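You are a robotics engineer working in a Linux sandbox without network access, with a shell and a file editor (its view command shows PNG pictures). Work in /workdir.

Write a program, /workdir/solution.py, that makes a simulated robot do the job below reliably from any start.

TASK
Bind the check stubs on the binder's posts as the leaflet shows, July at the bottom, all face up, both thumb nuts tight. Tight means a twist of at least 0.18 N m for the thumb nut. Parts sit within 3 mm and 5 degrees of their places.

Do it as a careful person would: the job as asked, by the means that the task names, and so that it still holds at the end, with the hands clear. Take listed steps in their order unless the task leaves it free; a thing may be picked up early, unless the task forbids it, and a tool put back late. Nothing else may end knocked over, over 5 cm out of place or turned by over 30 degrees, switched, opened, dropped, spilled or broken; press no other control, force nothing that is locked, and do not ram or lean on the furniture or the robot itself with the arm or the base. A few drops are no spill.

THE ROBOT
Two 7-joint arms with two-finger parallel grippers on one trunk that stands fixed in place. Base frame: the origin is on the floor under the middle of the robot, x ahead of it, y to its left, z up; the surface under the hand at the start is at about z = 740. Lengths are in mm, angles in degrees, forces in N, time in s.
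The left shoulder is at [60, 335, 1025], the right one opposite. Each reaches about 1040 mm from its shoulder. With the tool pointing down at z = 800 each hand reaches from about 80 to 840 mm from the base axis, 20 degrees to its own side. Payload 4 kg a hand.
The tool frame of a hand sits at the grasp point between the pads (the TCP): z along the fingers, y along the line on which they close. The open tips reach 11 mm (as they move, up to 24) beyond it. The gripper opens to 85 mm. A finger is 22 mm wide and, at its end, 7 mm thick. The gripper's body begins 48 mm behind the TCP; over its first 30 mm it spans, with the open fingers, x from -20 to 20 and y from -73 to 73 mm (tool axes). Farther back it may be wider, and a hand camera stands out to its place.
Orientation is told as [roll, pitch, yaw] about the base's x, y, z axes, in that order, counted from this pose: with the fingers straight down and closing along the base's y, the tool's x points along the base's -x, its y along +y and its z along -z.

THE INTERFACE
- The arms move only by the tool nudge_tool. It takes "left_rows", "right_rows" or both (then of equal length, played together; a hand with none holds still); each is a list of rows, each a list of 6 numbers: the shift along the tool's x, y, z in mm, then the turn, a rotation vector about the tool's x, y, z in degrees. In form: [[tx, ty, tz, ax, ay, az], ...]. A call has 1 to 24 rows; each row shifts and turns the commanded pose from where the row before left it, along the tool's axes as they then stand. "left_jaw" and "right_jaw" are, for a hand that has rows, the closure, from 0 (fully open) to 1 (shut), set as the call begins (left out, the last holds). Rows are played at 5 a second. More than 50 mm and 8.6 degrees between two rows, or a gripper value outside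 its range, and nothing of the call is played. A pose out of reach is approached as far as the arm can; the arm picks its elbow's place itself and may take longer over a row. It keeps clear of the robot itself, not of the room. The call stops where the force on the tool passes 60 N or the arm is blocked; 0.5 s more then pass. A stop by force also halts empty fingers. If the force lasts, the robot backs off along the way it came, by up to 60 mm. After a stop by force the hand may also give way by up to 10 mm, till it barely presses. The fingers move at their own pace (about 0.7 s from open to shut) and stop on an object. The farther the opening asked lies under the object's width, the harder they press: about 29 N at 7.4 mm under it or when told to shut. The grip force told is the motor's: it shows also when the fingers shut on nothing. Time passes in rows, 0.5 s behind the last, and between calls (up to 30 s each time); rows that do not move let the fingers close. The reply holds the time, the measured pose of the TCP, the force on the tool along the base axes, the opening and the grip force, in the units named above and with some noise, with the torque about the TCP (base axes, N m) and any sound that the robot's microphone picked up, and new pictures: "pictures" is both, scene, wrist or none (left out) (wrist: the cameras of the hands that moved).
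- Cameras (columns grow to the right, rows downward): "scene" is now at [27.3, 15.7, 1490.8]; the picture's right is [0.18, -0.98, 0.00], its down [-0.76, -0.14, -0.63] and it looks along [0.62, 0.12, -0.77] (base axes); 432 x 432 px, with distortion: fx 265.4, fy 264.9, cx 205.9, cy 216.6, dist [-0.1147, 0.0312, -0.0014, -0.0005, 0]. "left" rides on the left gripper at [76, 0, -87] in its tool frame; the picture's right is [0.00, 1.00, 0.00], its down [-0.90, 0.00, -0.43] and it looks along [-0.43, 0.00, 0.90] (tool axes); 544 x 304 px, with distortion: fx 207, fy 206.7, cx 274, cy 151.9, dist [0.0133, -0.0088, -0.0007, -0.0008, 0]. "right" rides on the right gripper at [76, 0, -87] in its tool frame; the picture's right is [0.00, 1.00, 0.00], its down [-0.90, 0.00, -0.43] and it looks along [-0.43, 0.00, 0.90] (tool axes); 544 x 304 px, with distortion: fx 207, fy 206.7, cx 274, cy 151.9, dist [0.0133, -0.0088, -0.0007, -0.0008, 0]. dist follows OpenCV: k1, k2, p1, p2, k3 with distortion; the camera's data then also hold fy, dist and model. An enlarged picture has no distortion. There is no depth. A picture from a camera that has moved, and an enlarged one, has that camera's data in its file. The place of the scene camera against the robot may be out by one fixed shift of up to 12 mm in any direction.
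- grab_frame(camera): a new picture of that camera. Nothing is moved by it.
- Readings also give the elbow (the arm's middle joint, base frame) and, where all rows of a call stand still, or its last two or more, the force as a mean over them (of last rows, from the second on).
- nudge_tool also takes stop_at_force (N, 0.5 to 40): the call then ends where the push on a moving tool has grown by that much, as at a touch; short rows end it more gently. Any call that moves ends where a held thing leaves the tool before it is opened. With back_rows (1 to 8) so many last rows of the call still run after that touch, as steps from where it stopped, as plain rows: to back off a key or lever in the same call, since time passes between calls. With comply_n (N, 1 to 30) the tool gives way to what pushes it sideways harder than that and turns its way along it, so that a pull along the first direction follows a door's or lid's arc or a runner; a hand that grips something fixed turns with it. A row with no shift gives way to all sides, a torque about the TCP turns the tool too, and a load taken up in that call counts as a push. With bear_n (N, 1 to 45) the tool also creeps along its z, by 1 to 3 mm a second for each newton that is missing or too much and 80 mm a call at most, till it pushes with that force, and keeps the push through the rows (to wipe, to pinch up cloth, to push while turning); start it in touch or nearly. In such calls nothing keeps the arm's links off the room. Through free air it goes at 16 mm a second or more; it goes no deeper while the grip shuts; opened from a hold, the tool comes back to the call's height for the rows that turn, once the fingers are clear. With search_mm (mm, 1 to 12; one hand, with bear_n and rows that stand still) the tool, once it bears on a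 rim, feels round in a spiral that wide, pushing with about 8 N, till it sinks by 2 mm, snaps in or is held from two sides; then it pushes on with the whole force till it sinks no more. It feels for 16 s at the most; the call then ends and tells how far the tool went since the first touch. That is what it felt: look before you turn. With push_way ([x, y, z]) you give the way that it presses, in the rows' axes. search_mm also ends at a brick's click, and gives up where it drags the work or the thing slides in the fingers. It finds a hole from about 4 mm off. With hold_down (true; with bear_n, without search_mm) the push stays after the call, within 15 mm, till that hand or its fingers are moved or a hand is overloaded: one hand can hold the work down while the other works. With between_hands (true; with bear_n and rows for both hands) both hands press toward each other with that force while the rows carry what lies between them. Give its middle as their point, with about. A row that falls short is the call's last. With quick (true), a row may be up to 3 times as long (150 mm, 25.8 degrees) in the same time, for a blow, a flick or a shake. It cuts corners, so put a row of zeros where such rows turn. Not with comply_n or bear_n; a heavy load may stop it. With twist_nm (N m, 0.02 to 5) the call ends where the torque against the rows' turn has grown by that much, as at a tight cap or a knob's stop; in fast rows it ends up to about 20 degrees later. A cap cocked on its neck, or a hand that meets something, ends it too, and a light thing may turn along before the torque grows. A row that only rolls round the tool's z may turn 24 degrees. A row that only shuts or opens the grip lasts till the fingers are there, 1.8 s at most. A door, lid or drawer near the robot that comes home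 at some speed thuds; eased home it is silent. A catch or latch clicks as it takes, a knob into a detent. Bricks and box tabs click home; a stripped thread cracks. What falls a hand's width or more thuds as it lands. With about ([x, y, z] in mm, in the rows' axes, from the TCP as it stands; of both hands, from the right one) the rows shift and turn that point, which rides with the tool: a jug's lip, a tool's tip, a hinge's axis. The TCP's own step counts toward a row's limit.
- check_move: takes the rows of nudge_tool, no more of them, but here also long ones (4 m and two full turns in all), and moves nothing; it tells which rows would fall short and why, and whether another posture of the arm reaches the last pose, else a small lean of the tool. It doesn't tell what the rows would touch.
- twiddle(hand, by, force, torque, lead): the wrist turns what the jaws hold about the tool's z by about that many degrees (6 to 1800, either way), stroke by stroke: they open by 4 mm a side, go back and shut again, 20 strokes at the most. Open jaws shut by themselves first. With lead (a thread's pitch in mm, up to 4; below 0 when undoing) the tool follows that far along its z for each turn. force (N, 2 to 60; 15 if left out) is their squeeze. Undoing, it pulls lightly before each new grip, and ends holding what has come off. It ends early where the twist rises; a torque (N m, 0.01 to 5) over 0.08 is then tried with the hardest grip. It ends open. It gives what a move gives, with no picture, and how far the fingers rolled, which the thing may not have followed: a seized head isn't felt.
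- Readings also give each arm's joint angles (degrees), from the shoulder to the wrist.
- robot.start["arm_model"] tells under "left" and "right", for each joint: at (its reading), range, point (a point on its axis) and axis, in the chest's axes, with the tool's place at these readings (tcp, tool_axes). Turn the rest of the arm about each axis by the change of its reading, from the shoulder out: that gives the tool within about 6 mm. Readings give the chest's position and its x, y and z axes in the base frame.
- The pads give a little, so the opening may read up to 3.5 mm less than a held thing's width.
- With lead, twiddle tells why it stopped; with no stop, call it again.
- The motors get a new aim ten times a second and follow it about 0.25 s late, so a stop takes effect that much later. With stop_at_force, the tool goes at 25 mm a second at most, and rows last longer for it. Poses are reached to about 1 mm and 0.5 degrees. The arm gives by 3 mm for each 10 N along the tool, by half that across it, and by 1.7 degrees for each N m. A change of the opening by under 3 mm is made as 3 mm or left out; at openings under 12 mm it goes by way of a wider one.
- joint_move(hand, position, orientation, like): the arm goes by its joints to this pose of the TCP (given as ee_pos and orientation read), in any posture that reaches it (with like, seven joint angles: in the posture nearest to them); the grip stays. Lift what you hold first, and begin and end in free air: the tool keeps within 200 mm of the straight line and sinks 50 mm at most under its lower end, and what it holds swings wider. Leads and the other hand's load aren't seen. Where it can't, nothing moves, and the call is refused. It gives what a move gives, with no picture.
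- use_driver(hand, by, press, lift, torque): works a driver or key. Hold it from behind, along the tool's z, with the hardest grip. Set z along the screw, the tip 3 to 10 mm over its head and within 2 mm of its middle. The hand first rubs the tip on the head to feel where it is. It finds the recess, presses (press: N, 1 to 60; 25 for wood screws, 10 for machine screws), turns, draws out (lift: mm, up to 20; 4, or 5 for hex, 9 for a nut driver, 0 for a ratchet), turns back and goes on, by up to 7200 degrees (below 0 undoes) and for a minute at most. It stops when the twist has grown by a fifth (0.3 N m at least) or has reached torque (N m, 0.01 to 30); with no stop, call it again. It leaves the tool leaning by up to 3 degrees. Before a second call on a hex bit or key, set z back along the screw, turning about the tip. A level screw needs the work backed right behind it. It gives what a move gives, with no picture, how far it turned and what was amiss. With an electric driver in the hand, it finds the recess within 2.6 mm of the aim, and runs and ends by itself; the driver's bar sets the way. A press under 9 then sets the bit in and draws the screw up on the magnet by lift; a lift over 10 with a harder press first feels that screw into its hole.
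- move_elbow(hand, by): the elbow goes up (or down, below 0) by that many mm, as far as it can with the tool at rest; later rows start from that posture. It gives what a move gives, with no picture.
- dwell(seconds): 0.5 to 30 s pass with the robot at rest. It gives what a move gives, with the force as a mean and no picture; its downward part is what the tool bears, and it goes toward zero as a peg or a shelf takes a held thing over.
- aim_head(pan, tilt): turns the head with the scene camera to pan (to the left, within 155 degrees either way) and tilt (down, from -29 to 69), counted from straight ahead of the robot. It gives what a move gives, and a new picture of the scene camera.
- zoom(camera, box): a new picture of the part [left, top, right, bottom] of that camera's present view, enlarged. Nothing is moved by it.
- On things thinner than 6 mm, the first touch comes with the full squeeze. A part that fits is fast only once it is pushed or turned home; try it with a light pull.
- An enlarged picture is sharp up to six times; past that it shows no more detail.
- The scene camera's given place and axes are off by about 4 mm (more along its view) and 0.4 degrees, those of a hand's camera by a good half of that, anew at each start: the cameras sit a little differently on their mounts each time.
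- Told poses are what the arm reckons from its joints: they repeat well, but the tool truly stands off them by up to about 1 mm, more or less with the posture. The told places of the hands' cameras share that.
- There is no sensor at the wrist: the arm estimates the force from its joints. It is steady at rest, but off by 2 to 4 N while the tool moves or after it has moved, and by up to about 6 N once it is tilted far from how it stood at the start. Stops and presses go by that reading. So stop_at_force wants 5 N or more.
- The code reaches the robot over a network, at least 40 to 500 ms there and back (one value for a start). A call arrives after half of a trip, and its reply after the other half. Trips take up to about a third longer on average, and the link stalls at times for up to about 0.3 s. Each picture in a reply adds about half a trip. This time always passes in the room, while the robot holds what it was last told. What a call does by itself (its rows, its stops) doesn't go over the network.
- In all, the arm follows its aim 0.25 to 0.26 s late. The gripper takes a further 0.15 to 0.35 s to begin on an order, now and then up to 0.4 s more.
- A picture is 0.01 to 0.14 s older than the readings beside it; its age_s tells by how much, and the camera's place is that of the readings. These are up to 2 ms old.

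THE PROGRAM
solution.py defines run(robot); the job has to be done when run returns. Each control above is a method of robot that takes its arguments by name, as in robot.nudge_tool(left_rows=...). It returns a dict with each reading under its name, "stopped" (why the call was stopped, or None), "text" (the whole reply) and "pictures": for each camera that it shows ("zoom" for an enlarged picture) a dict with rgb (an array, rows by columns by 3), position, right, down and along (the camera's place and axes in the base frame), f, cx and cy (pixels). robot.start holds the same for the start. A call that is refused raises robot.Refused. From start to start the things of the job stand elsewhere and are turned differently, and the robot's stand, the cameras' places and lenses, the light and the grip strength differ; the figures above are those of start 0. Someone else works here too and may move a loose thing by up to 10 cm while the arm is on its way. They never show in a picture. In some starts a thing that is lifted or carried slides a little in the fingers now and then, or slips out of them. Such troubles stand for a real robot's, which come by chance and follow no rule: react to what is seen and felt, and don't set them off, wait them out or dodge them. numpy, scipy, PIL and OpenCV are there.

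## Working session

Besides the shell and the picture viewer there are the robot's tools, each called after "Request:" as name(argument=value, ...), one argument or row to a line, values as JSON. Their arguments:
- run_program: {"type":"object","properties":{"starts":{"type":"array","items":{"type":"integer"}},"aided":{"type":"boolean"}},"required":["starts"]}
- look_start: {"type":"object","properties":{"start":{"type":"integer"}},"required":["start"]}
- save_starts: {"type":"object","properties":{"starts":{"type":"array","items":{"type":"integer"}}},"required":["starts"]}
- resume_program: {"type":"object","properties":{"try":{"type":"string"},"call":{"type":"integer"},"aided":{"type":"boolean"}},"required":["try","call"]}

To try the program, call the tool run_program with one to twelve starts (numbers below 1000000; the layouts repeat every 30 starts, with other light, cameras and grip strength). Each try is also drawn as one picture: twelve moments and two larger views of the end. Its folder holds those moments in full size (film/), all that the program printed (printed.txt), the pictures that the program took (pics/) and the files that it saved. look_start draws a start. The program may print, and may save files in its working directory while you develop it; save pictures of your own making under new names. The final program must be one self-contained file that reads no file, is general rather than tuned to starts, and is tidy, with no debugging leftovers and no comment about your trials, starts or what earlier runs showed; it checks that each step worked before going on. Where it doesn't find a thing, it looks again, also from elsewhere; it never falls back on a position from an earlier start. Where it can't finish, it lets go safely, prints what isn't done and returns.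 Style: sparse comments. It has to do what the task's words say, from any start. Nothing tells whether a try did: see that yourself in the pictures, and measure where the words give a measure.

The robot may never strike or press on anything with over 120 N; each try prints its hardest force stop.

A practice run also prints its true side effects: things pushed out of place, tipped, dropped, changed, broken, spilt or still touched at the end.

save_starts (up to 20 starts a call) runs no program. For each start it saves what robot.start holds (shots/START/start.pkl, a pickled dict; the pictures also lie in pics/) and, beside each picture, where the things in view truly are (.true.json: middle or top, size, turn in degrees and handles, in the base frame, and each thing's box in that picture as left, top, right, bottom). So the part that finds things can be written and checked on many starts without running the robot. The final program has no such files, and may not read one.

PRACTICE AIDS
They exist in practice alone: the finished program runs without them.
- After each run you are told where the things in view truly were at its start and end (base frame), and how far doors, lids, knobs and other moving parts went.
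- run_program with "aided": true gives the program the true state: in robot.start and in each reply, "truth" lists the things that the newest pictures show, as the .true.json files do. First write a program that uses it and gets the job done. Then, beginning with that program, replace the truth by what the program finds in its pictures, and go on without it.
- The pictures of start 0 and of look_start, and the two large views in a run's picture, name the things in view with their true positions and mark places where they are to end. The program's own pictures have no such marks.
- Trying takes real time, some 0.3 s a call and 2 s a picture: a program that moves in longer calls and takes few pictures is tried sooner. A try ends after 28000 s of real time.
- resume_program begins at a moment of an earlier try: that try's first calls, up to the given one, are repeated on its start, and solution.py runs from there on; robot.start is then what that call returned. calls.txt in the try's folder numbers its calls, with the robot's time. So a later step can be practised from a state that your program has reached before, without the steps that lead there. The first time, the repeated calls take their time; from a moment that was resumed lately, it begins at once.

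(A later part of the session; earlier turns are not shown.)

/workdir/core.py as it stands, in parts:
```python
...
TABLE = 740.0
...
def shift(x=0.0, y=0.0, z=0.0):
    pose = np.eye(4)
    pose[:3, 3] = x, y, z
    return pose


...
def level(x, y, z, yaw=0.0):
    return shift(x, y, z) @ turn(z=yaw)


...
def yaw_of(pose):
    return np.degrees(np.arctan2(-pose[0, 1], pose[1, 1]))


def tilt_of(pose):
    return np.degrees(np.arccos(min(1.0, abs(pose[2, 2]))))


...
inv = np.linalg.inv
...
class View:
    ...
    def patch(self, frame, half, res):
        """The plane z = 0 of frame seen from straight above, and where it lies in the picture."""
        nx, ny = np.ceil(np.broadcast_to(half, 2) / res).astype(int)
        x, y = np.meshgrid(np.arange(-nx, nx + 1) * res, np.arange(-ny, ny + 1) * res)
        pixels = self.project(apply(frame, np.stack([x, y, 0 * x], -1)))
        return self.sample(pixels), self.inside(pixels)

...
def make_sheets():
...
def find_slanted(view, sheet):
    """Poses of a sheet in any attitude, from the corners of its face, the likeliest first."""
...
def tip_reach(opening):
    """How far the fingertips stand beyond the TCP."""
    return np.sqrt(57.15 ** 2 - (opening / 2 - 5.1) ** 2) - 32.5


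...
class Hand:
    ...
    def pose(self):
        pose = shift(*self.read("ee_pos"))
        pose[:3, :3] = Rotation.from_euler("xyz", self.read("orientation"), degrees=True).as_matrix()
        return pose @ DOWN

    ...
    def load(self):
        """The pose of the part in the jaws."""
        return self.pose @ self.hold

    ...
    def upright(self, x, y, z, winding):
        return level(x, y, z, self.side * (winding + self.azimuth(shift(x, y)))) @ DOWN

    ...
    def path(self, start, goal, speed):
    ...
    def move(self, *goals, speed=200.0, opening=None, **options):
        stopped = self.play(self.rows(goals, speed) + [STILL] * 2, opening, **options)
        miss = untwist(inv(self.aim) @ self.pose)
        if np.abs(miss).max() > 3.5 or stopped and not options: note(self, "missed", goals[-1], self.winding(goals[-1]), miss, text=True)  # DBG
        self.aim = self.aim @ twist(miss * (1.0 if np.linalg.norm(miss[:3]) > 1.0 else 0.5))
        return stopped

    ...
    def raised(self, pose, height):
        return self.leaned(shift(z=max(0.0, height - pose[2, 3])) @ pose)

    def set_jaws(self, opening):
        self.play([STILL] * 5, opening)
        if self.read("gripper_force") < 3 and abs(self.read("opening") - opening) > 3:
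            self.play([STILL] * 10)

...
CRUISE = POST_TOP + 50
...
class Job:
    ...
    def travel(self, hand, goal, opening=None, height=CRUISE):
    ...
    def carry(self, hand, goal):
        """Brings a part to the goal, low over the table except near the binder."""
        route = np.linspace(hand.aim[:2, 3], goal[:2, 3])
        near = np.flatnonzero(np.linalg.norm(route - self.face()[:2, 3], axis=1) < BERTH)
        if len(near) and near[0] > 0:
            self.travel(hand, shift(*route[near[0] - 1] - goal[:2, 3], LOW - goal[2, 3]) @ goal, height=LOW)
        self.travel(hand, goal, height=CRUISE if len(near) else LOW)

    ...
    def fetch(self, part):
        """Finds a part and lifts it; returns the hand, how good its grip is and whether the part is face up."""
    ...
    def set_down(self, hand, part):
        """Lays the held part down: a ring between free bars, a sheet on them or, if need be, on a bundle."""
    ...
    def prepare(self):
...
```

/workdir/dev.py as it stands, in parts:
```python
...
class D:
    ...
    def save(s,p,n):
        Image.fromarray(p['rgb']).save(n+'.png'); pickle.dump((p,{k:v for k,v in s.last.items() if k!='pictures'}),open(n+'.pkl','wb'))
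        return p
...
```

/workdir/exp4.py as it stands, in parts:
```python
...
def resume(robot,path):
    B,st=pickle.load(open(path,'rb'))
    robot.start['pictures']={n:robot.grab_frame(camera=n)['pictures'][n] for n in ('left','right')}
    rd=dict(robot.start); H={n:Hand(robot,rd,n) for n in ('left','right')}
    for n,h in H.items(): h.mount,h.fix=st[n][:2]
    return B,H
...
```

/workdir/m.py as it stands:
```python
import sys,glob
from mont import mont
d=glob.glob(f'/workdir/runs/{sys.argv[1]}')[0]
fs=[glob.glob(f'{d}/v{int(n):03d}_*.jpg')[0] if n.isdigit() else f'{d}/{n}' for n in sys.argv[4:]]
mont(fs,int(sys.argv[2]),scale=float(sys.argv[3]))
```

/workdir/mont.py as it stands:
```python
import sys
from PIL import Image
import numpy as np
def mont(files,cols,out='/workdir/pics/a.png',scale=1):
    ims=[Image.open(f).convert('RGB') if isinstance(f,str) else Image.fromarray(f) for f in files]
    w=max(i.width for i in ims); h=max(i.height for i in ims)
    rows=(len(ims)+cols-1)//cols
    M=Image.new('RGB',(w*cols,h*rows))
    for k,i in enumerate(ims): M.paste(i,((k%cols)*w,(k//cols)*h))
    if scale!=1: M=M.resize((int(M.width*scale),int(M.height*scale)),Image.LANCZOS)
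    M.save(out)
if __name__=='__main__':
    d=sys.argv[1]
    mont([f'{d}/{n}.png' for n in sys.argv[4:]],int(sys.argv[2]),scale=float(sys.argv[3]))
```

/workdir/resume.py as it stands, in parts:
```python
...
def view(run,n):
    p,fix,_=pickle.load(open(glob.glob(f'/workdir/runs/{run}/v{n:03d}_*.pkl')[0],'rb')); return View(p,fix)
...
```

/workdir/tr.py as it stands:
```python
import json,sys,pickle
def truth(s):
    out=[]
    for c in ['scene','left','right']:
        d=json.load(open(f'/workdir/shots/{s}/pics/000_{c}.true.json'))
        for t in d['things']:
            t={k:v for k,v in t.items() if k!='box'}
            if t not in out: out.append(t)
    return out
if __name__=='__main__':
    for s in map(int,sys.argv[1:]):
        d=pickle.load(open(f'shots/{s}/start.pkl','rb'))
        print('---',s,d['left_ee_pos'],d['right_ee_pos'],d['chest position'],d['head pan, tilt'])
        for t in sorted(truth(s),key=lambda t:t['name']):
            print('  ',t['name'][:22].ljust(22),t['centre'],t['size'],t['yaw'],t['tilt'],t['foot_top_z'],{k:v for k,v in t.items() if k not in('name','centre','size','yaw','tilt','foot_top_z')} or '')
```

View /workdir/pics/a.png

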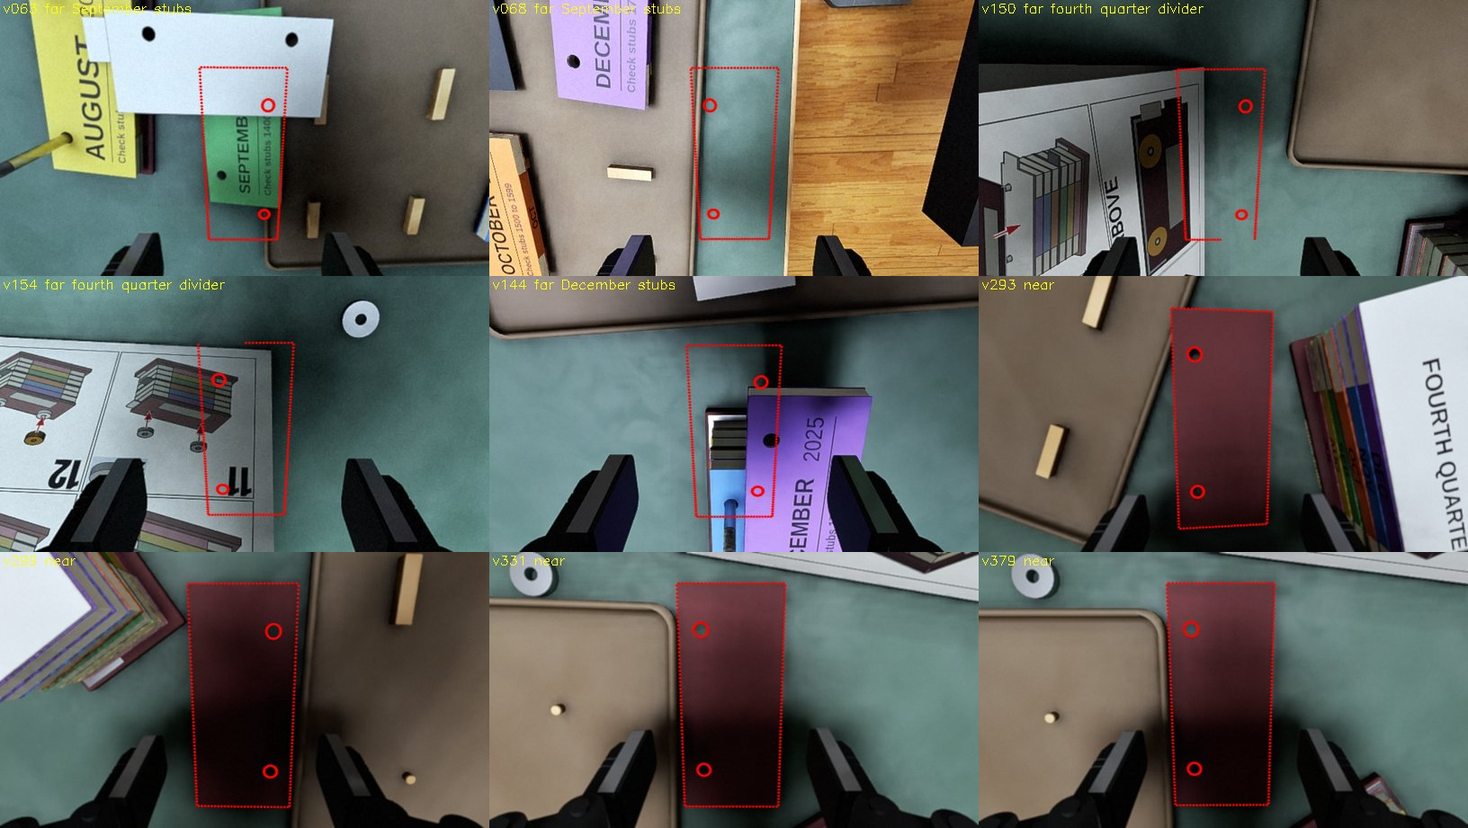

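```bash
cd /workdir && grep -E "drag|slid |down " runs/057_start325/log.txt | awk '$1>2300' | cut -c1-230; cat resume.py mock.py; sed -n 1,60p dbg.py; grep -n "DBG" src/*.py | cut -c1-210
```

```text
2344.0 drag [554.8 54.5 748.6 26.9 7.16] [89.5 44.7 0.00] 2.64 [484.6 19.5 764.9 -63.5 0.00] 10.0 True v294
2363.3 slid -0.81 [583.3 68.8 764.0 -63.6 0.14] [-0.90 -0.40 4.00] - 
2400.6 down 8.66 [0.20 0.70 1.60] stopped in row 8 (left hand): the force on the tool changed by as much as was asked; the c 
2433.9 down 7.42 [-0.30 -0.30 1.20] stopped in row 9 (left hand): the force on the tool changed by as much as was asked; the c 
2464.7 drag [655.9 74.7 743.7 6.48 0.00] [14.9 1.69 0.00] 2.43 [578.0 65.8 762.2 -83.5 0.00] 10.0 True v310
2480.9 slid 2.04 [602.8 69.7 764.4 -83.5 0.28] [0.80 -0.70 -1.70] - 
2517.4 down 12.2 [1.40 -0.70 -0.60] stopped in row 6 (left hand): the force on the tool changed by as much as was asked; the c 
2550.5 down 8.06 [-0.20 -0.90 1.60] stopped in row 8 (left hand): the force on the tool changed by as much as was asked; the c 
2581.3 drag [672.6 75.7 744.2 6.50 0.00] [24.8 2.83 0.00] 4.67 [594.6 66.8 762.6 -83.5 0.00] 10.0 True v326
2597.9 slid 1.98 [629.2 71.0 764.8 -83.6 0.14] [-1.20 0.00 0.00] - 
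2633.3 down 14.6 [1.00 1.30 -0.60] stopped in row 5 (left hand): the force on the tool changed by as much as was asked; the c 
2665.5 down 8.16 [-0.40 0.60 3.00] stopped in row 7 (left hand): the force on the tool changed by as much as was asked; the c 
2695.4 drag [698.3 77.5 744.1 5.94 0.00] [2.59 -24.9 0.00] 0.24 [693.9 120.3 762.5 -174.1 0.00] 10.0 True v342
2707.1 slid 7.01 [694.4 120.3 769.5 -174.2 0.22] [0.50 -0.10 0.60] stopped in row 3 (left hand): the force on the tool changed by as much as was asked; the c 
2740.2 down 8.35 [-0.20 0.30 1.80] stopped in row 7 (left hand): the force on the tool changed by as much as was asked; the c 
2772.3 down 15.0 [0.50 1.50 -0.20] stopped in row 4 (left hand): the force on the tool changed by as much as was asked; the c 
2802.2 drag [698.2 77.3 744.1 5.74 0.00] [2.50 -24.9 0.00] 2.43 [693.9 120.0 762.5 -174.3 0.00] 10.0 True v358
2816.7 slid 6.72 [697.6 88.4 770.2 -174.0 0.30] [-0.70 3.90 1.40] - 
2849.4 down 8.78 [-0.60 0.40 1.80] stopped in row 8 (left hand): the force on the tool changed by as much as was asked; the c 
2881.9 down 8.89 [0.40 1.00 1.10] stopped in row 7 (left hand): the force on the tool changed by as much as was asked; the c 
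2912.8 drag [696.6 48.7 743.0 1.90 0.00] [-1.33 40.0 0.00] 4.22 [698.0 5.74 761.4 -178.1 0.00] 10.0 True v374
2928.2 slid 2.82 [696.4 52.2 764.5 -178.2 0.57] [1.60 -4.00 0.80] - 
2961.3 down 8.62 [-0.50 -0.90 1.40] stopped in row 8 (left hand): the force on the tool changed by as much as was asked; the c 
2993.7 down 8.33 [-1.00 -0.70 2.30] stopped in row 8 (left hand): the force on the tool changed by as much as was asked; the c 
3023.7 drag [694.9 86.3 743.8 4.48 0.00] [-3.12 39.9 0.00] 1.47 [698.2 43.4 762.2 4.48 0.00] 10.0 True v390
3043.6 slid 1.92 [694.4 91.6 763.9 4.50 0.36] [1.30 -4.10 -0.90] - 
3076.7 down 8.73 [0.20 -0.10 0.40] stopped in row 8 (left hand): the force on the tool changed by as much as was asked; the c 
3109.1 down 8.70 [0.30 0.90 0.30] stopped in row 8 (left hand): the force on the tool changed by as much as was asked; the c 
3138.9 drag [691.1 125.2 743.8 6.99 0.00] [1.83 -14.9 0.00] 1.02 [685.9 167.9 762.2 -173.0 0.00] 10.0 True v406
3152.8 slid 6.89 [689.5 146.0 769.6 -172.9 0.22] [-0.40 2.90 1.50] - 
3186.0 down 8.86 [-0.70 1.00 0.60] stopped in row 8 (left hand): the force on the tool changed by as much as was asked; the c 
3219.0 down 8.88 [-0.30 0.10 2.80] stopped in row 7 (left hand): the force on the tool changed by as much as was asked; the c 
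3250.0 drag [690.7 106.0 743.1 4.99 0.00] [-3.48 39.8 0.00] 3.29 [694.4 63.2 761.6 4.99 0.00] 10.0 True v422
3270.7 slid 2.45 [690.9 111.0 764.4 5.00 0.14] [1.30 -3.50 -0.20] - 
"""dev only: rebuild the job's state inside a resumed try"""
import core, glob, pickle, builtins, re, numpy as np
from core import *
from tr import truth
class Proxy:
    def __init__(s,robot):
        s._r=robot; s.start=robot.nudge_tool(left_rows=[[0]*6],right_rows=[[0]*6],pictures='both')
    def __getattr__(s,k): return getattr(s._r,k)
def view(run,n):
    p,fix,_=pickle.load(open(glob.glob(f'/workdir/runs/{run}/v{n:03d}_*.pkl')[0],'rb')); return View(p,fix)
def go(robot,run,k,count=1):
    j=Job(Proxy(robot)); s=int(run.split('start')[1])
    def p(*a): builtins.print(*a); core.note(j,'PRINT',*a)
    core.print=p
    L=open(f'/workdir/runs/{run}/log.txt').read()
    first=int(re.search(r' survey .* v(\d+)',L)[1]); v=view(run,first)
    j.leaflet=find_leaflet(v); j.binder=find_binder(v,j.leaflet,j.stack); j.survey(v,True)
    parts=[(x,None) for x in j.sheets]+list(zip(j.washers,POSTS))+list(zip(j.nuts,POSTS))
    for part,post in parts[:k]: j.done.append(part); j.lifted.add(part); j.stack=j.stack.plus(part,post)
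    j.lifted.add(parts[k][0])
    if k>=9: j.before_rings=view(run,int(re.search(r' survey .* v(\d+)',L[L.index(' rings '):])[1]))
    for h in j.hands: h.move(h.raised(h.aim,CRUISE+60))
    cal=[[float(x) for x in c.split()] for c in re.findall(r' calib \[([^\]]*)\]',L)]
    for h,c in zip(j.hands,(cal[0],cal[-1])): h.fix=twist(c[:6]); h.home()
    j.binder=level(*cal[-1][6:8],POST_TOP,cal[-1][8])
    j.scene_shift=shift(*[float(x) for x in re.search(r' scene \[([^\]]*)\]',L)[1].split()])
    j.spots={}
    for part,post in parts[k:k+count]: j.mount(part,post); p('MOUNTED',part.name)
    j.park()
import pickle,numpy as np,core
from core import *
from tr import *
class R:
    class Refused(Exception): pass
def job(s):
    r=R(); r.start=pickle.load(open(f'/workdir/shots/{s%30}/start.pkl','rb'))
    core.note=lambda *a,**k:None
    j=Job(r)
    return j
import numpy as np, pickle, time
from PIL import Image
N=[0]; T0=time.time(); LOG=None
NAMES={'July':'july','Augu':'august','Sept':'september','thir':'third','Octo':'october','Nove':'november','Dece':'december','four':'fourth','cove':'binder cover','wash':'post washer','thum':'thumb nut','bind':'binder back'}
def fmt(x):
    import core
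    if isinstance(x,np.ndarray) and x.shape==(4,4): return fmt(np.r_[x[:3,3],core.yaw_of(x),core.tilt_of(x)])
    if isinstance(x,(np.ndarray,list,tuple)): return '['+' '.join(fmt(v) for v in x)+']'
    if isinstance(x,(float,np.floating)): return f'{x:.2f}' if abs(x)<10 else f'{x:.1f}'
    if x is None: return '-'
    return str(x)[:90]
def note(job,name,*vals,view=None,show=(),truth=None,quiet=False,scene=False,text=False):
    import core
    from viz import over
    global LOG
    if LOG is None: LOG=open('log.txt','a')
    rd={'t':0} if job is None else job.readings if hasattr(job,'readings') else job.hands[0].readings; tag=''
    if view is not None:
        N[0]+=1; tag=f'v{N[0]:03d}'
        n=name.split()[0]
        pickle.dump((view.picture,core.inv(view.told)@view.pose,[p for p,o in show]),open(f'{tag}_{n}.pkl','wb'))
        Image.fromarray(over(view,show,1,tag+' '+name)).save(f'{tag}_{n}.jpg',quality=85)
    tr=''
    if truth is not None and 'truth' in job.robot.start:
        T=list(rd.get('truth',[]))
        if scene or not T:
            r=job.robot.grab_frame(camera='scene'); T=list(r.get('truth',[]))
            for h in job.hands:
                if core.apart(h.aim,h.rest)>5: T+=job.robot.grab_frame(camera=h.name).get('truth',[])
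        else: T=[]
        tr=' TRUE '+' '.join(sorted({fmt([*t['centre'],t['yaw'],t['tilt']]) for t in T if t['name'].startswith(NAMES[truth.name[:4]])})) if T else ''
    line=f"{rd['t']:6.1f} {name} "+' '.join(fmt(v) for v in vals)+f' {tag}{tr}'
    if text: line+=' | '+' | '.join(l for l in rd['text'].split('\n') if l and not l.startswith(('left_','right_','chest','head','t:','truth')))[:330]
    LOG.write(line+'\n'); LOG.flush()
src/15_dbg.py:1:def note(*a, **k):  # DBG
src/15_dbg.py:2:    import dbg  # DBG
src/15_dbg.py:3:    dbg.note(*a, **k)  # DBG
src/35_survey.py:100:    note(None, "binder", *best, view=view)  # DBG
src/35_survey.py:242:    note(None, "looks", inside, around)  # DBG
src/35_survey.py:250:    note(None, "ends", ends)  # DBG
src/35_survey.py:291:        note(None, "locate", merit, pose, pose[2, 2])  # DBG
src/35_survey.py:311:    find_clutter.map = nearness, image  # DBG
src/40_hand.py:92:                note(self, "SHORT", self.aim, miss, text=True)  # DBG
src/40_hand.py:144:        if np.abs(miss).max() > 3.5 or stopped and not options: note(self, "missed", goals[-1], self.winding(goals[-1]), miss, text=True)  # DBG
src/50_job.py:155:            note(self, "rings", [(p[:3, 3], s) for p, s in found][:4])  # DBG
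src/50_job.py:156:        note(self, "survey", [len(v) for v in self.spots.values()], view=view)  # DBG
src/50_job.py:209:        note(self, "sight", pose, 0, quality, view=view, show=[(pose, self.stack.top.outline)])  # DBG
src/50_job.py:221:            note(self, "tip", tip, quality, view=view, show=[(tip, post_outline(view, tip))], quiet=quality > 0.6)  # DBG
src/50_job.py:250:        note(self, "calib", best.x, len(sights), np.abs(best.fun).max() / 10)  # DBG
src/50_job.py:340:        note(self, "colour", colour, gaps[part], min(gaps.values()))  # DBG
src/50_job.py:371:        note(self, "far " + part.name, rough, view=far, show=[(guess, part.outline) if rough is None else (rough, part.edges(far, rough))])  # DBG
src/50_job.py:386:        note(self, "near", pose, view=near, show=[] if pose is None else [(pose, part.edges(near, pose))], truth=part)  # DBG
src/50_job.py:447:        note(self, "drag", pose, step, cost(way), tool, gap, self.is_clear(tool, 0.0), view=hand.look(), show=[(shift(*step) @ pose, part.border), (tool @ shift(z=24), rectangle(11, 7))])  # D
src/50_job.py:456:            note(self, "slid", short, hand.pose, hand.read("force"), hand.readings["stopped"])  # DBG
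src/50_job.py:469:        note(self, "down", short, hand.read("force"), hand.readings["stopped"])  # DBG
src/50_job.py:475:        note(self, "shut", hand.read("opening"), hand.read("gripper_force"), hand.read("force"))  # DBG
src/50_job.py:541:        note(self, "handed", other.read("opening"), other.read("force"), hand.read("opening"), hand.read("force"), view=View(self.robot.grab_frame(camera="scene")["pictures"]["scene"]))  # DBG
src/50_job.py:574:        note(self, "set down", place, hand.pose, hand.read("force"))  # DBG
src/50_job.py:608:        note(self, "held", untwist(inv(last) @ pose), [q for _, q in fits], view=view, show=[(pose, part.flanks)])  # DBG
src/50_job.py:647:            note(self, "miss", miss)  # DBG
src/50_job.py:653:            note(self, "enter", moved, depth, untwist(inv(self.binder @ seat) @ hand.load), hand.read("force"))  # DBG
src/50_job.py:663:        note(self, "low", hand.load[2, 3] - self.stack.level_of(part), hand.read("force"), hand.read("opening"), hand.readings["stopped"])  # DBG
src/50_job.py:674:                note(self, "caught", lift, aside, untwist(inv(tool(lift)) @ hand.pose))  # DBG
src/50_job.py:691:        colour = colour_at(view, pose, part.face)  # DBG
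src/50_job.py:692:        note(self, "seated", off, quality, colour, colour_gap(colour, part.colour), colour_gap(colour, self.stack.top.colour), view=view, show=[(pose, part.border)])  # DBG
src/50_job.py:725:        note(self, "press", hand.pose[2, 3] - down, hand.read("force"))  # DBG
src/50_job.py:728:            note(self, "press2", hand.pose[2, 3] - down, hand.read("force"))  # DBG
src/50_job.py:754:                note(self, "TROUBLE", truth=part, scene=True)  # DBG
src/50_job.py:781:        note(self, "nut", untwist(inv(place) @ pose), pose[2, 3], quality, view=view, show=[(pose, nut.outline)])  # DBG
src/50_job.py:808:        a = (hand.read("force")[2], hand.read("opening"), hand.read("gripper_force"))  # DBG
src/50_job.py:811:        note(self, "stroke", by, face, held - hand.read("moment")[2], sunk, a, hand.readings['stopped'])  # DBG
src/50_job.py:861:        note(self, "scene", self.scene_shift[:2, 3], truth=Base)  # DBG
```

```bash
cd /workdir && python3 m.py 057_start325 3 0.9 310 326 342 358 374 390
```

```text
(no output)
```

View /workdir/pics/a.png

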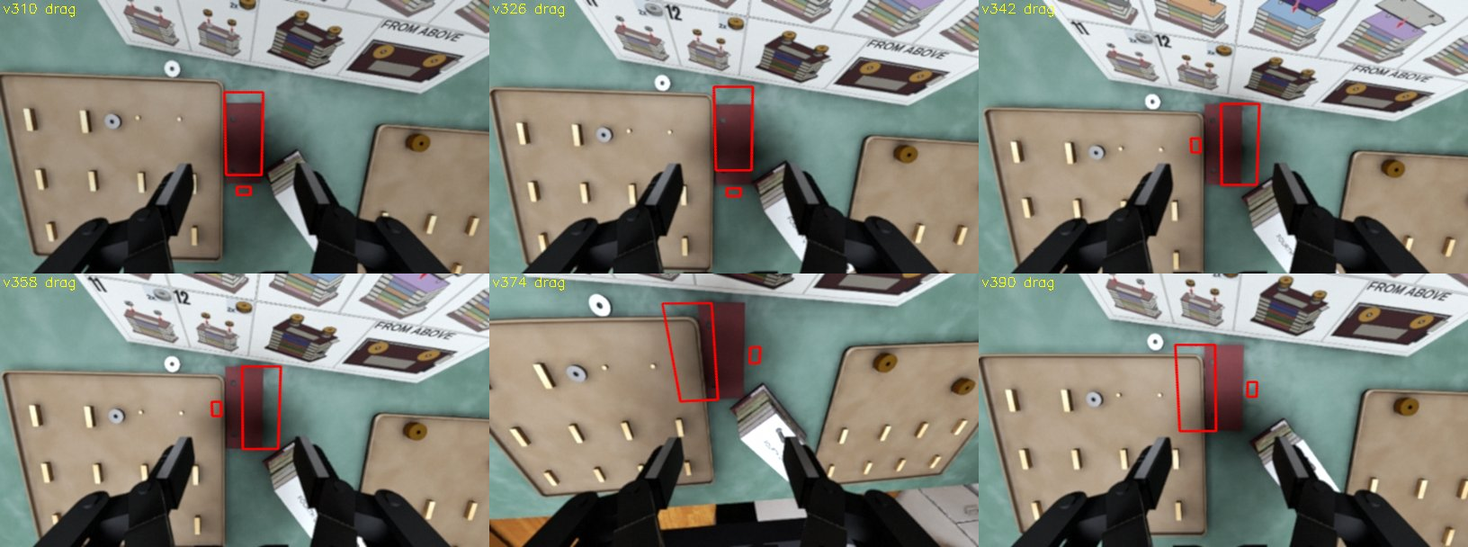

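```bash
cd /workdir && cat tr.py; python3 - <<'E'
from tr import *
import json,glob
for s in (0,1,5,18,25,29):
    T=json.load(open(glob.glob(f'shots/{s}/pics/*scene*.true.json')[0]))
    T=T if isinstance(T,list) else list(T.values())[0]
    for t in T:
        if 'tray' in t['name']: print(s,t)
E
python3 m.py 057_start322 2 0.55 148 151 152 153
```

```text
import json,sys,pickle
def truth(s):
    out=[]
    for c in ['scene','left','right']:
        d=json.load(open(f'/workdir/shots/{s}/pics/000_{c}.true.json'))
        for t in d['things']:
            t={k:v for k,v in t.items() if k!='box'}
            if t not in out: out.append(t)
    return out
if __name__=='__main__':
    for s in map(int,sys.argv[1:]):
        d=pickle.load(open(f'shots/{s}/start.pkl','rb'))
        print('---',s,d['left_ee_pos'],d['right_ee_pos'],d['chest position'],d['head pan, tilt'])
        for t in sorted(truth(s),key=lambda t:t['name']):
            print('  ',t['name'][:22].ljust(22),t['centre'],t['size'],t['yaw'],t['tilt'],t['foot_top_z'],{k:v for k,v in t.items() if k not in('name','centre','size','yaw','tilt','foot_top_z')} or '')Traceback (most recent call last):
  File "<stdin>", line 6, in <module>
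TypeError: 'float' object is not iterable
```

View /workdir/pics/a.png

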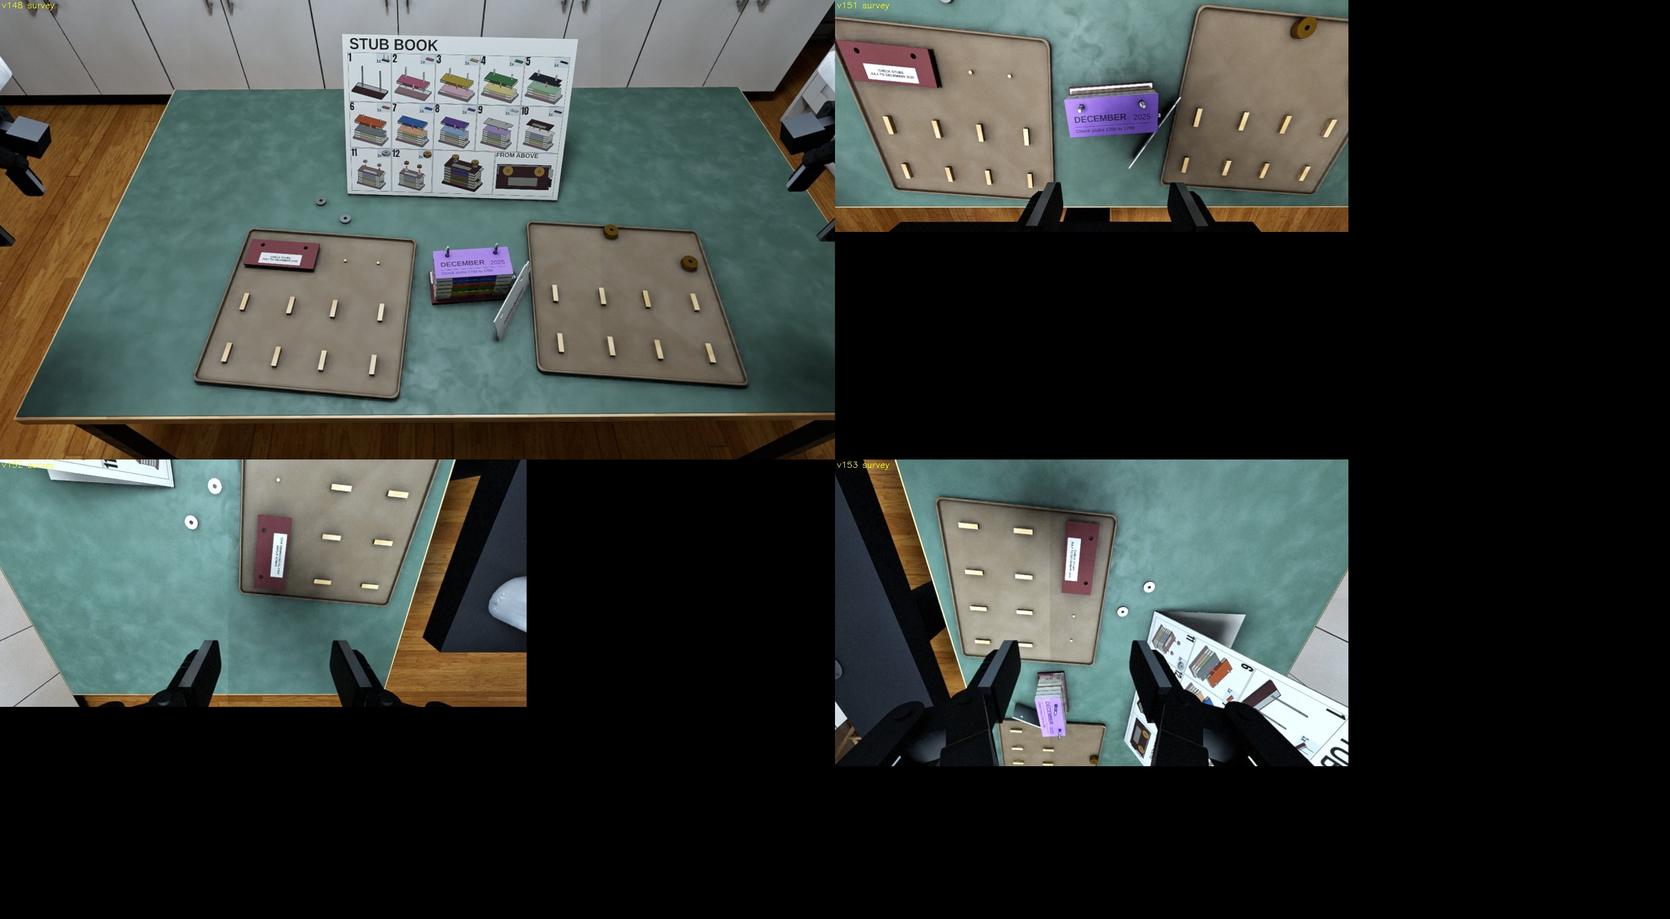

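```bash
cd /workdir && python3 - <<'E'
from tr import *
for s in (0,1,5,18,25,29):
    for t in truth(s):
        if 'tray' in t['name']: print(s,t['name'],t['centre'],t['size'],t['yaw'],t['foot_top_z'])
import core,resume
from core import *
core.note=lambda *a,**k:None
sh=make_sheets()
for n in (148,151,152,153,155,157):
    v=resume.view('057_start322',n)
    print(n,np.round(v.eye),[ (np.round(p[:3,3]),round(yaw_of(p)),round(tilt_of(p))) for p in find_slanted(v,sh[7])[:4]])
for n in (143,145,146,147,148,149):
    v=resume.view('057_start324',n)
    print(n,np.round(v.eye),[ (np.round(p[:3,3]),round(yaw_of(p)),round(tilt_of(p))) for p in find_slanted(v,sh[6])[:4]])
E
python3 m.py 057_start322 2 0.8 155 157
```

```text
0 right stub tray [468.0, -182.0, 746.0] [320.0, 300.0, 12.0] -86.0 [740.0, 752.0]
0 left stub tray [458.0, 363.0, 746.0] [320.0, 300.0, 12.0] -91.0 [740.0, 752.0]
1 right stub tray [402.0, -251.0, 746.0] [320.0, 300.0, 12.0] -89.0 [740.0, 752.0]
1 left stub tray [420.0, 270.0, 746.0] [320.0, 300.0, 12.0] -90.0 [740.0, 752.0]
5 right stub tray [466.0, -260.0, 746.0] [320.0, 300.0, 12.0] -91.0 [740.0, 752.0]
5 left stub tray [470.0, 270.0, 746.0] [320.0, 300.0, 12.0] -90.0 [740.0, 752.0]
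18 right stub tray [612.0, -284.0, 746.0] [320.0, 300.0, 12.0] -95.0 [740.0, 752.0]
18 left stub tray [620.0, 270.0, 746.0] [320.0, 300.0, 12.0] -90.0 [740.0, 752.0]
25 right stub tray [567.0, -284.0, 746.0] [320.0, 300.0, 12.0] -88.0 [740.0, 752.0]
25 left stub tray [568.0, 235.0, 746.0] [320.0, 300.0, 12.0] -92.0 [740.0, 752.0]
29 right stub tray [520.0, -370.0, 746.0] [320.0, 300.0, 12.0] -90.0 [740.0, 752.0]
29 left stub tray [519.0, 144.0, 746.0] [320.0, 300.0, 12.0] -89.0 [740.0, 752.0]
148 [  29.   -5. 1489.] [(array([1013., -959.,  754.]), 18, 73), (array([ 878., -831.,  854.]), -65, 56)]
151 [ 563.  -91. 1097.] []
152 [ 540.  176. 1132.] []
153 [ 540.  325. 1132.] []
155 [ 538. -173. 1137.] [(array([ 938., -373.,  860.]), 176, 59), (array([ 939., -373.,  860.]), 176, 59), (array([ 939., -373.,  860.]), 176, 59)]
157 [ 542. -328. 1137.] [(array([ 729., -113.,  902.]), -162, 81)]
143 [  39.   -4. 1489.] [(array([399., -81., 818.]), -94, 1), (array([399., -81., 818.]), -94, 1), (array([399., -81., 818.]), -94, 1), (array([399., -81., 818.]), -94, 1)]
145 [ 496.  -36. 1097.] [(array([399., -79., 817.]), 85, 0), (array([399., -79., 817.]), 85, 0), (array([399., -79., 817.]), 85, 0), (array([398., -78., 808.]), 86, 20)]
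146 [ 542.  173. 1139.] []
147 [ 539.  328. 1139.] []
148 [ 541. -176. 1136.] []
149 [ 541. -326. 1137.] []
```

View /workdir/pics/a.png

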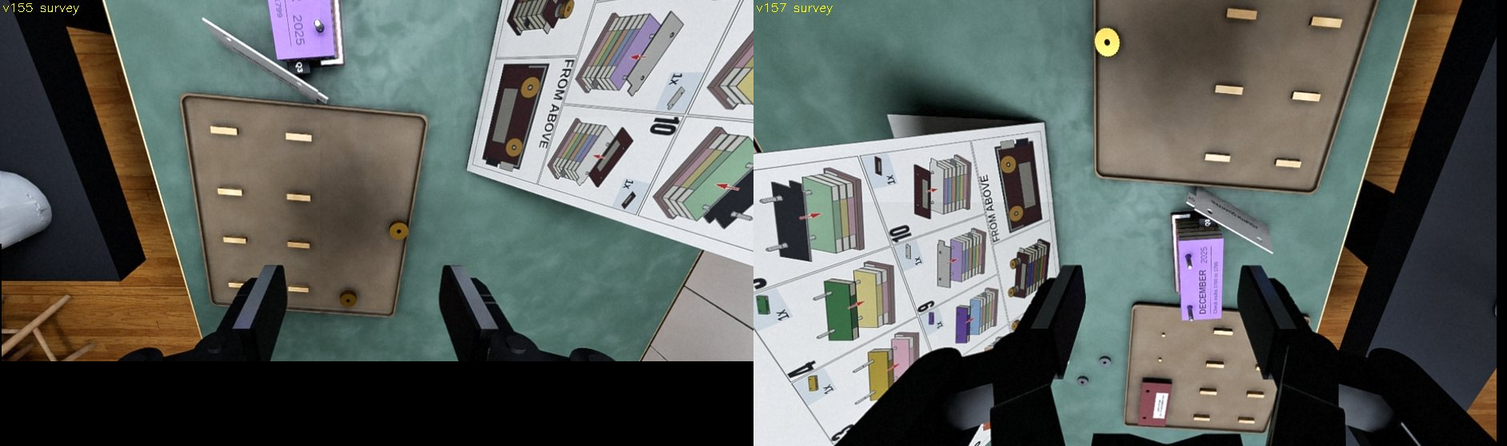

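```bash
cd /workdir; grep -n "rub\|thin" exp*.py e*.py | head; cat stub_plain.py; cat > exp11.py <<'E'
import core, numpy as np
from core import *
def tru(robot,key):
    T=robot.grab_frame(camera='scene').get('truth',[])+robot.grab_frame(camera='left').get('truth',[])
    t=[t for t in T if t['name'].startswith(key)]
    return (t[0]['centre'],t[0]['yaw']) if t else (None,None)
def run(robot):
    j=Job(robot); j.prepare()
    for part,key in ((j.sheets[8],'binder cover'),(j.sheets[3],'third')):
        hand,_,_=j.fetch(part)
        place=level(380,40,TABLE+part.thick,yaw_of(part.home))
        j.carry(hand,shift(z=30)@place@inv(hand.hold))
        hand.move(shift(z=.5)@place@inv(hand.hold),speed=20,stop_at_force=8); hand.set_jaws(part.gape)
        hand.move(hand.raised(hand.aim,CRUISE))
        for push,step,winding in ((3,(25,0,0),170),(6,(-25,0,0),170),(10,(25,0,0),170),(6,(-25,0,0),80),(6,(0,15,0),170),(3,(0,-15,0),170)):
            c,yaw=tru(robot,key)
            tool=hand.upright(c[0],c[1],TABLE+part.thick,winding)@shift(z=-tip_reach(0.0))
            j.travel(hand,hand.raised(tool,830),0.0,height=830)
            hand.move(shift(z=-15)@tool,speed=25,stop_at_force=5)
            short=hand.pose[2,3]-tool[2,3]
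            hand.move(shift(*step)@hand.aim,speed=25,bear_n=push)
            hand.move(hand.raised(hand.aim,CRUISE))
            d,yaw2=tru(robot,key)
            print(part.name[:5],push,step,winding,'short %.1f'%short,np.subtract(d,c),yaw2-yaw)
        j.spots[part]=[level(*d[:2],TABLE+part.thick,yaw_of(part.home))]
        hand,_,_=j.fetch(part); j.set_down(hand,part); hand.move(hand.raised(hand.aim,CRUISE))
E
cat > solution.py <<'E'
import sys; sys.path.insert(0,'/workdir')
from exp11 import run
E
```

```text
exp9.py:29:V=dict(r6=('rub',{}),r3=('rub',dict(force=3)),r12=('rub',dict(force=12)),r20=('rub',dict(force=20)),r6x=('rub',dict(along='x')),r6open=('rub',dict(opening=30.0,along='x')),r12open=('rub',dict(opening=30.0,along='x',force=12)),
exp9.py:30: r6p=('rub',dict(pitch=15)),r6px=('rub',dict(pitch=15,along='x')),r6mx=('rub',dict(pitch=-15,along='x')),r6roll=('rub',dict(roll=15)),r6rollm=('rub',dict(roll=-15)),r6slow=('rub',dict(speed=8)),rfix=('rub',dict(fixed=1.0)),
e1.py:43:edit('30_things.py',
e1.py:88:(('''        steep, thin = tilt_of(pose) > STEEP, sheet.thick < 5''','''        pitches = (0, -18'''),
e1.py:89:'''        steep, thin = tilt_of(pose) > STEEP, sheet.thick < 5
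e1.py:90:        corner = thin and not steep and bool(self.failures or tilt_of(pose) > 3 or abs(pose[2, 3] - BAR_TOP - 3) > 6)
e1.py:92:        ignored = roll - np.clip(roll - thin * np.clip(roll, -12, 12), -35, 35)
e2.py:2:edit('30_things.py',
exp9.py:29:V=dict(r6=('rub',{}),r3=('rub',dict(force=3)),r12=('rub',dict(force=12)),r20=('rub',dict(force=20)),r6x=('rub',dict(along='x')),r6open=('rub',dict(opening=30.0,along='x')),r12open=('rub',dict(opening=30.0,along='x',force=12)),
exp9.py:30: r6p=('rub',dict(pitch=15)),r6px=('rub',dict(pitch=15,along='x')),r6mx=('rub',dict(pitch=-15,along='x')),r6roll=('rub',dict(roll=15)),r6rollm=('rub',dict(roll=-15)),r6slow=('rub',dict(speed=8)),rfix=('rub',dict(fixed=1.0)),
import sys; sys.path.insert(0,'/workdir')
import core
def run(robot):
    job=core.Job(robot)
    import builtins
    def p(*a):
        builtins.print(*a); core.note(job,'PRINT',*a)
    core.print=p
    try:
        job.run()
    except (core.Trouble, robot.Refused) as trouble:
        job.give_up(trouble)
```

Request:
run_program(
  starts=[25],
  aided=true,
)

```text
start 25: the program ran to its end; ended at 316 s after 197 calls; force stops 0; side effects: none; picture: runs/058_start25/film.png
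truly, at the start (base frame, mm): binder back middle [581.0, -27.0, 790.0], turned -135.0 degrees; july stub bundle middle [570.0, -358.0, 757.0], turned -86.0 degrees; august stub bundle middle [479.0, 318.0, 757.0], turned -92.0 degrees; september stub bundle middle [472.0, -208.0, 757.0], turned -90.0 degrees; third quarter divider middle [566.0, 155.0, 753.0], turned -89.0 degrees; october stub bundle middle [571.0, 315.0, 757.0], turned -91.0 degrees; november stub bundle middle [478.0, -361.0, 757.0], turned -89.0 degrees; december stub bundle middle [474.0, 164.0, 757.0], turned -95.0 degrees; fourth quarter divider middle [565.0, -210.0, 753.0], turned -86.0 degrees; binder cover middle [663.0, 312.0, 754.0], turned -92.0 degrees; post washer middle [654.0, 235.0, 747.0], turned 69.0 degrees; post washer middle [729.0, 175.0, 743.0], turned -96.0 degrees; thumb nut middle [690.0, -181.0, 751.0], turned -55.0 degrees; thumb nut middle [649.0, -340.0, 751.0], turned 158.0 degrees; right stub tray middle [567.0, -284.0, 746.0], turned -88.0 degrees; left stub tray middle [568.0, 235.0, 746.0], turned -92.0 degrees
truly, at the end (base frame, mm): binder back middle [581.0, -27.0, 790.0], turned -135.0 degrees; july stub bundle middle [570.0, -358.0, 757.0], turned -86.0 degrees; august stub bundle middle [479.0, 318.0, 757.0], turned -92.0 degrees; september stub bundle middle [472.0, -208.0, 757.0], turned -90.0 degrees; third quarter divider middle [559.0, 154.0, 753.0], turned -90.0 degrees; october stub bundle middle [571.0, 315.0, 757.0], turned -91.0 degrees; november stub bundle middle [478.0, -361.0, 757.0], turned -89.0 degrees; december stub bundle middle [474.0, 164.0, 757.0], turned -95.0 degrees; fourth quarter divider middle [565.0, -210.0, 753.0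], turned -86.0 degrees; binder cover middle [658.0, 314.0, 754.0], turned 88.0 degrees; thumb nut middle [690.0, -181.0, 751.0], turned -55.0 degrees; thumb nut middle [649.0, -340.0, 751.0], turned 158.0 degrees; left stub tray middle [568.0, 235.0, 746.0], turned -92.0 degrees; binder leaflet middle [866.0, 34.0, 873.0], turned -93.0 degrees; right stub tray middle [567.0, -284.0, 746.0], turned -88.0 degrees
cover 3 (25, 0, 0) 170 short -1.0 [ 4. -1.  0.] 2.0
cover 6 (-25, 0, 0) 170 short -0.7 [-22.   0.   0.] 1.0
cover 10 (25, 0, 0) 170 short -0.9 [24. -2.  0.] 0.0
cover 6 (-25, 0, 0) 80 short -0.9 [-21.   0.   0.] 5.0
cover 6 (0, 15, 0) 170 short -0.8 [ 1. 12.  0.] 0.0
cover 3 (0, -15, 0) 170 short -0.7 [  0. -11.   0.] 0.0
third 3 (25, 0, 0) 170 short -1.0 [ 9. -1.  0.] 3.0
third 6 (-25, 0, 0) 170 short -0.9 [-17.  -1.   0.] -1.0
third 10 (25, 0, 0) 170 short -1.0 [18.  0.  0.] 2.0
third 6 (-25, 0, 0) 80 short -1.0 [-14.  -1.   0.] -1.0
third 6 (0, 15, 0) 170 short -0.8 [1. 9. 0.] 0.0
third 3 (0, -15, 0) 170 short -1.0 [-1. -5.  0.] 0.0
```

```bash
cd /workdir && for d in runs/03[5-9]_*; do if grep -q "r6\|r12" $d/printed.txt 2>/dev/null; then echo $d; cat $d/printed.txt | cut -c1-200 | head -40; fi; done; sed -n 1,45p exp9.py | cut -c1-220
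```

```text
import sys; sys.path.insert(0,'/workdir')
import core, numpy as np
from core import *
def where(j,hand):
    T=j.robot.grab_frame(camera=hand.name).get('truth',[])
    t=[t for t in T if t['name'].startswith('third')][0]
    return level(*t['centre'][:2],742,t['yaw'])
def attempt(j,hand,home,name,kind,pitch=0,roll=0,force=6,opening=0.0,along='y',lift=0.0,speed=25,fixed=None):
    p=where(j,hand); u=p[:3,0]*(1 if (home[:3,3]-p[:3,3])@p[:3,0]>0 else -1)
    yaw=np.degrees(np.arctan2(u[1],u[0]))-(90 if along=='y' else 0)
    at=p[:3,3]-u*(68.5+18)*(kind=='push')
    ways=[]
    for flip,s in ((0,1),(180,-1)):
        foot=level(*at[:2],742-4*(kind=='push')+11*abs(np.sin(np.radians(pitch)))+7*abs(np.sin(np.radians(roll))),yaw+flip)@DOWN@turn(y=pitch*s)@turn(x=roll*s)
        ways.append(foot@shift(z=-tip_reach(opening)))
    tool=min(ways,key=lambda t:abs(hand.winding(t)-175))
    hand.move(shift(z=60)@tool,opening=opening); hand.move(shift(z=9)@tool); f0=np.array(hand.read('force'))
    hand.move(shift(z=-5)@tool,speed=15,stop_at_force=5); short=hand.pose[2,3]-tool[2,3]; f1=hand.read('force')[2]-f0[2]
    if kind=='push':
        hand.move(shift(*u*42+(0,0,lift))@hand.pose,speed=speed,stop_at_force=12)
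    elif fixed is not None:
        hand.move(shift(z=-fixed)@hand.pose,speed=10); f1=hand.read('force')[2]-f0[2]; hand.move(shift(*u*30)@hand.aim,speed=speed)
    else:
        hand.move(shift(*u*30)@hand.aim,speed=speed,bear_n=force)
    f=np.array(hand.read('force'))-f0
    hand.move(shift(z=70)@hand.aim)
    q=where(j,hand)
    core.note(j,'EXP',name,int(round((q[:3,3]-p[:3,3])@u)),int(wrap(yaw_of(q)-yaw_of(p))),short,f1,f@u,f[2],(tool[:3,2]@u))
V=dict(r6=('rub',{}),r3=('rub',dict(force=3)),r12=('rub',dict(force=12)),r20=('rub',dict(force=20)),r6x=('rub',dict(along='x')),r6open=('rub',dict(opening=30.0,along='x')),r12open=('rub',dict(opening=30.0,along='x',force
 r6p=('rub',dict(pitch=15)),r6px=('rub',dict(pitch=15,along='x')),r6mx=('rub',dict(pitch=-15,along='x')),r6roll=('rub',dict(roll=15)),r6rollm=('rub',dict(roll=-15)),r6slow=('rub',dict(speed=8)),rfix=('rub',dict(fixed=1.0
 p=('push',{}),pp=('push',dict(pitch=15)),ppl=('push',dict(pitch=15,lift=0.8)),px=('push',dict(along='x')),ppx=('push',dict(pitch=15,along='x')),pmx=('push',dict(pitch=-15,along='x')),proll=('push',dict(roll=15)),prollm=
def run(robot):
    j=Job(robot); j.prepare(); part=j.sheets[3]
    hand,_,_=j.fetch(part)
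    face=j.face()
    place=level(max(365,face[0,3]-160),face[1,3],TABLE+2,0)
    place=level(640,j.sheets[8].home[1,3]+190,TABLE+2,0)@shift(-150)
    tools=[place@turn(z=s)@inv(hand.hold) for s in (0,180)]; t=min(tools,key=lambda t:abs(hand.winding(t)-175))
    j.carry(hand,shift(z=30)@t); hand.move(t,speed=20,stop_at_force=6); hand.set_jaws(part.gape); hand.move(shift(z=70)@hand.aim)
    for _ in range(2):
        for k,(kind,v) in V.items(): attempt(j,hand,place,k,kind,**v)
```

```bash
cd /workdir && for d in runs/03[5-9]_*; do if grep -q " EXP " $d/log.txt 2>/dev/null; then echo $d; grep " EXP " $d/log.txt | awk '{printf "%s:%s ", $3,$4}'; echo; fi; done
```

```text
runs/036_start11
base:0 s3:0 s6:1 bear6:0 bear14:0 comply:0 p15:1 rp:0 rm:0 p15l:1 
runs/036_start17
base:0 s3:1 s6:0 bear6:0 bear14:0 comply:0 p15:1 rp:0 rm:0 p15l:1 
runs/036_start3
base:0 s3:0 s6:1 bear6:0 bear14:0 comply:0 p15:1 rp:0 rm:0 p15l:1 
runs/036_start5
base:0 s3:0 s6:1 bear6:0 bear14:0 comply:0 p15:1 rp:0 rm:0 p15l:1 
runs/036_start8
base:0 s3:0 s6:0 bear6:0 bear14:0 comply:0 p15:1 rp:0 rm:0 p15l:1 
runs/039_start13
r6:15 r3:11 r12:16 r20:22 r6x:17 r6open:20 r12open:19 r6p:18 r6px:16 r6mx:17 r6roll:16 r6rollm:19 r6slow:14 rfix:13 p:26 pp:30 ppl:17 px:35 ppx:37 pmx:14 proll:27 prollm:22 pdeep:31 ppdeep:27 r6:16 r3:14 r12:16 r20:21 r6x:15 r6open:20 r12open:18 r6p:18 r6px:14 r6mx:20 r6roll:14 r6rollm:14 r6slow:19 rfix:11 p:27 pp:18 ppl:18 px:34 ppx:36 pmx:14 proll:27 prollm:21 pdeep:29 ppdeep:20 
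runs/039_start23
r6:18 r3:15 r12:17 r20:22 r6x:17 r6open:18 r12open:19 r6p:21 r6px:16 r6mx:14 r6roll:16 r6rollm:10 r6slow:15 rfix:10 p:25 pp:18 ppl:17 px:35 ppx:36 pmx:14 proll:27 prollm:23 pdeep:30 ppdeep:19 r6:18 r3:13 r12:17 r20:21 r6x:17 r6open:20 r12open:18 r6p:19 r6px:16 r6mx:12 r6roll:13 r6rollm:14 r6slow:17 rfix:12 p:26 pp:30 ppl:18 px:36 ppx:36 pmx:14 proll:26 prollm:21 pdeep:30 ppdeep:22 
runs/039_start5
r6:17 r3:14 r12:19 r20:23 r6x:17 r6open:21 r12open:19 r6p:19 r6px:17 r6mx:16 r6roll:14 r6rollm:16 r6slow:16 rfix:13 p:26 pp:29 ppl:19 px:35 ppx:36 pmx:15 proll:28 prollm:20 pdeep:29 ppdeep:19 r6:15 r3:11 r12:17 r20:22 r6x:16 r6open:20 r12open:19 r6p:17 r6px:15 r6mx:16 r6roll:16 r6rollm:17 r6slow:16 rfix:14 p:27 pp:29 ppl:18 px:35 ppx:36 pmx:16 proll:26 prollm:22 pdeep:29 ppdeep:28 
```

```bash
cd /workdir && cat > t40.py <<'E'
import core,resume,glob,re,time
from core import *
from tr import truth
from PIL import Image
core.note=lambda *a,**k:None
v=resume.view('057_start322',153)
t=[t for t in truth(22) if t['name'].startswith('left stub')][0]
img,_=v.patch(level(*t['centre'][:2],752,t['yaw']),(180,170),0.4)
Image.fromarray(np.uint8(np.clip(img,0,255))).save('pics/a.png')
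E
python3 t40.py
```

```text
(no output)
```

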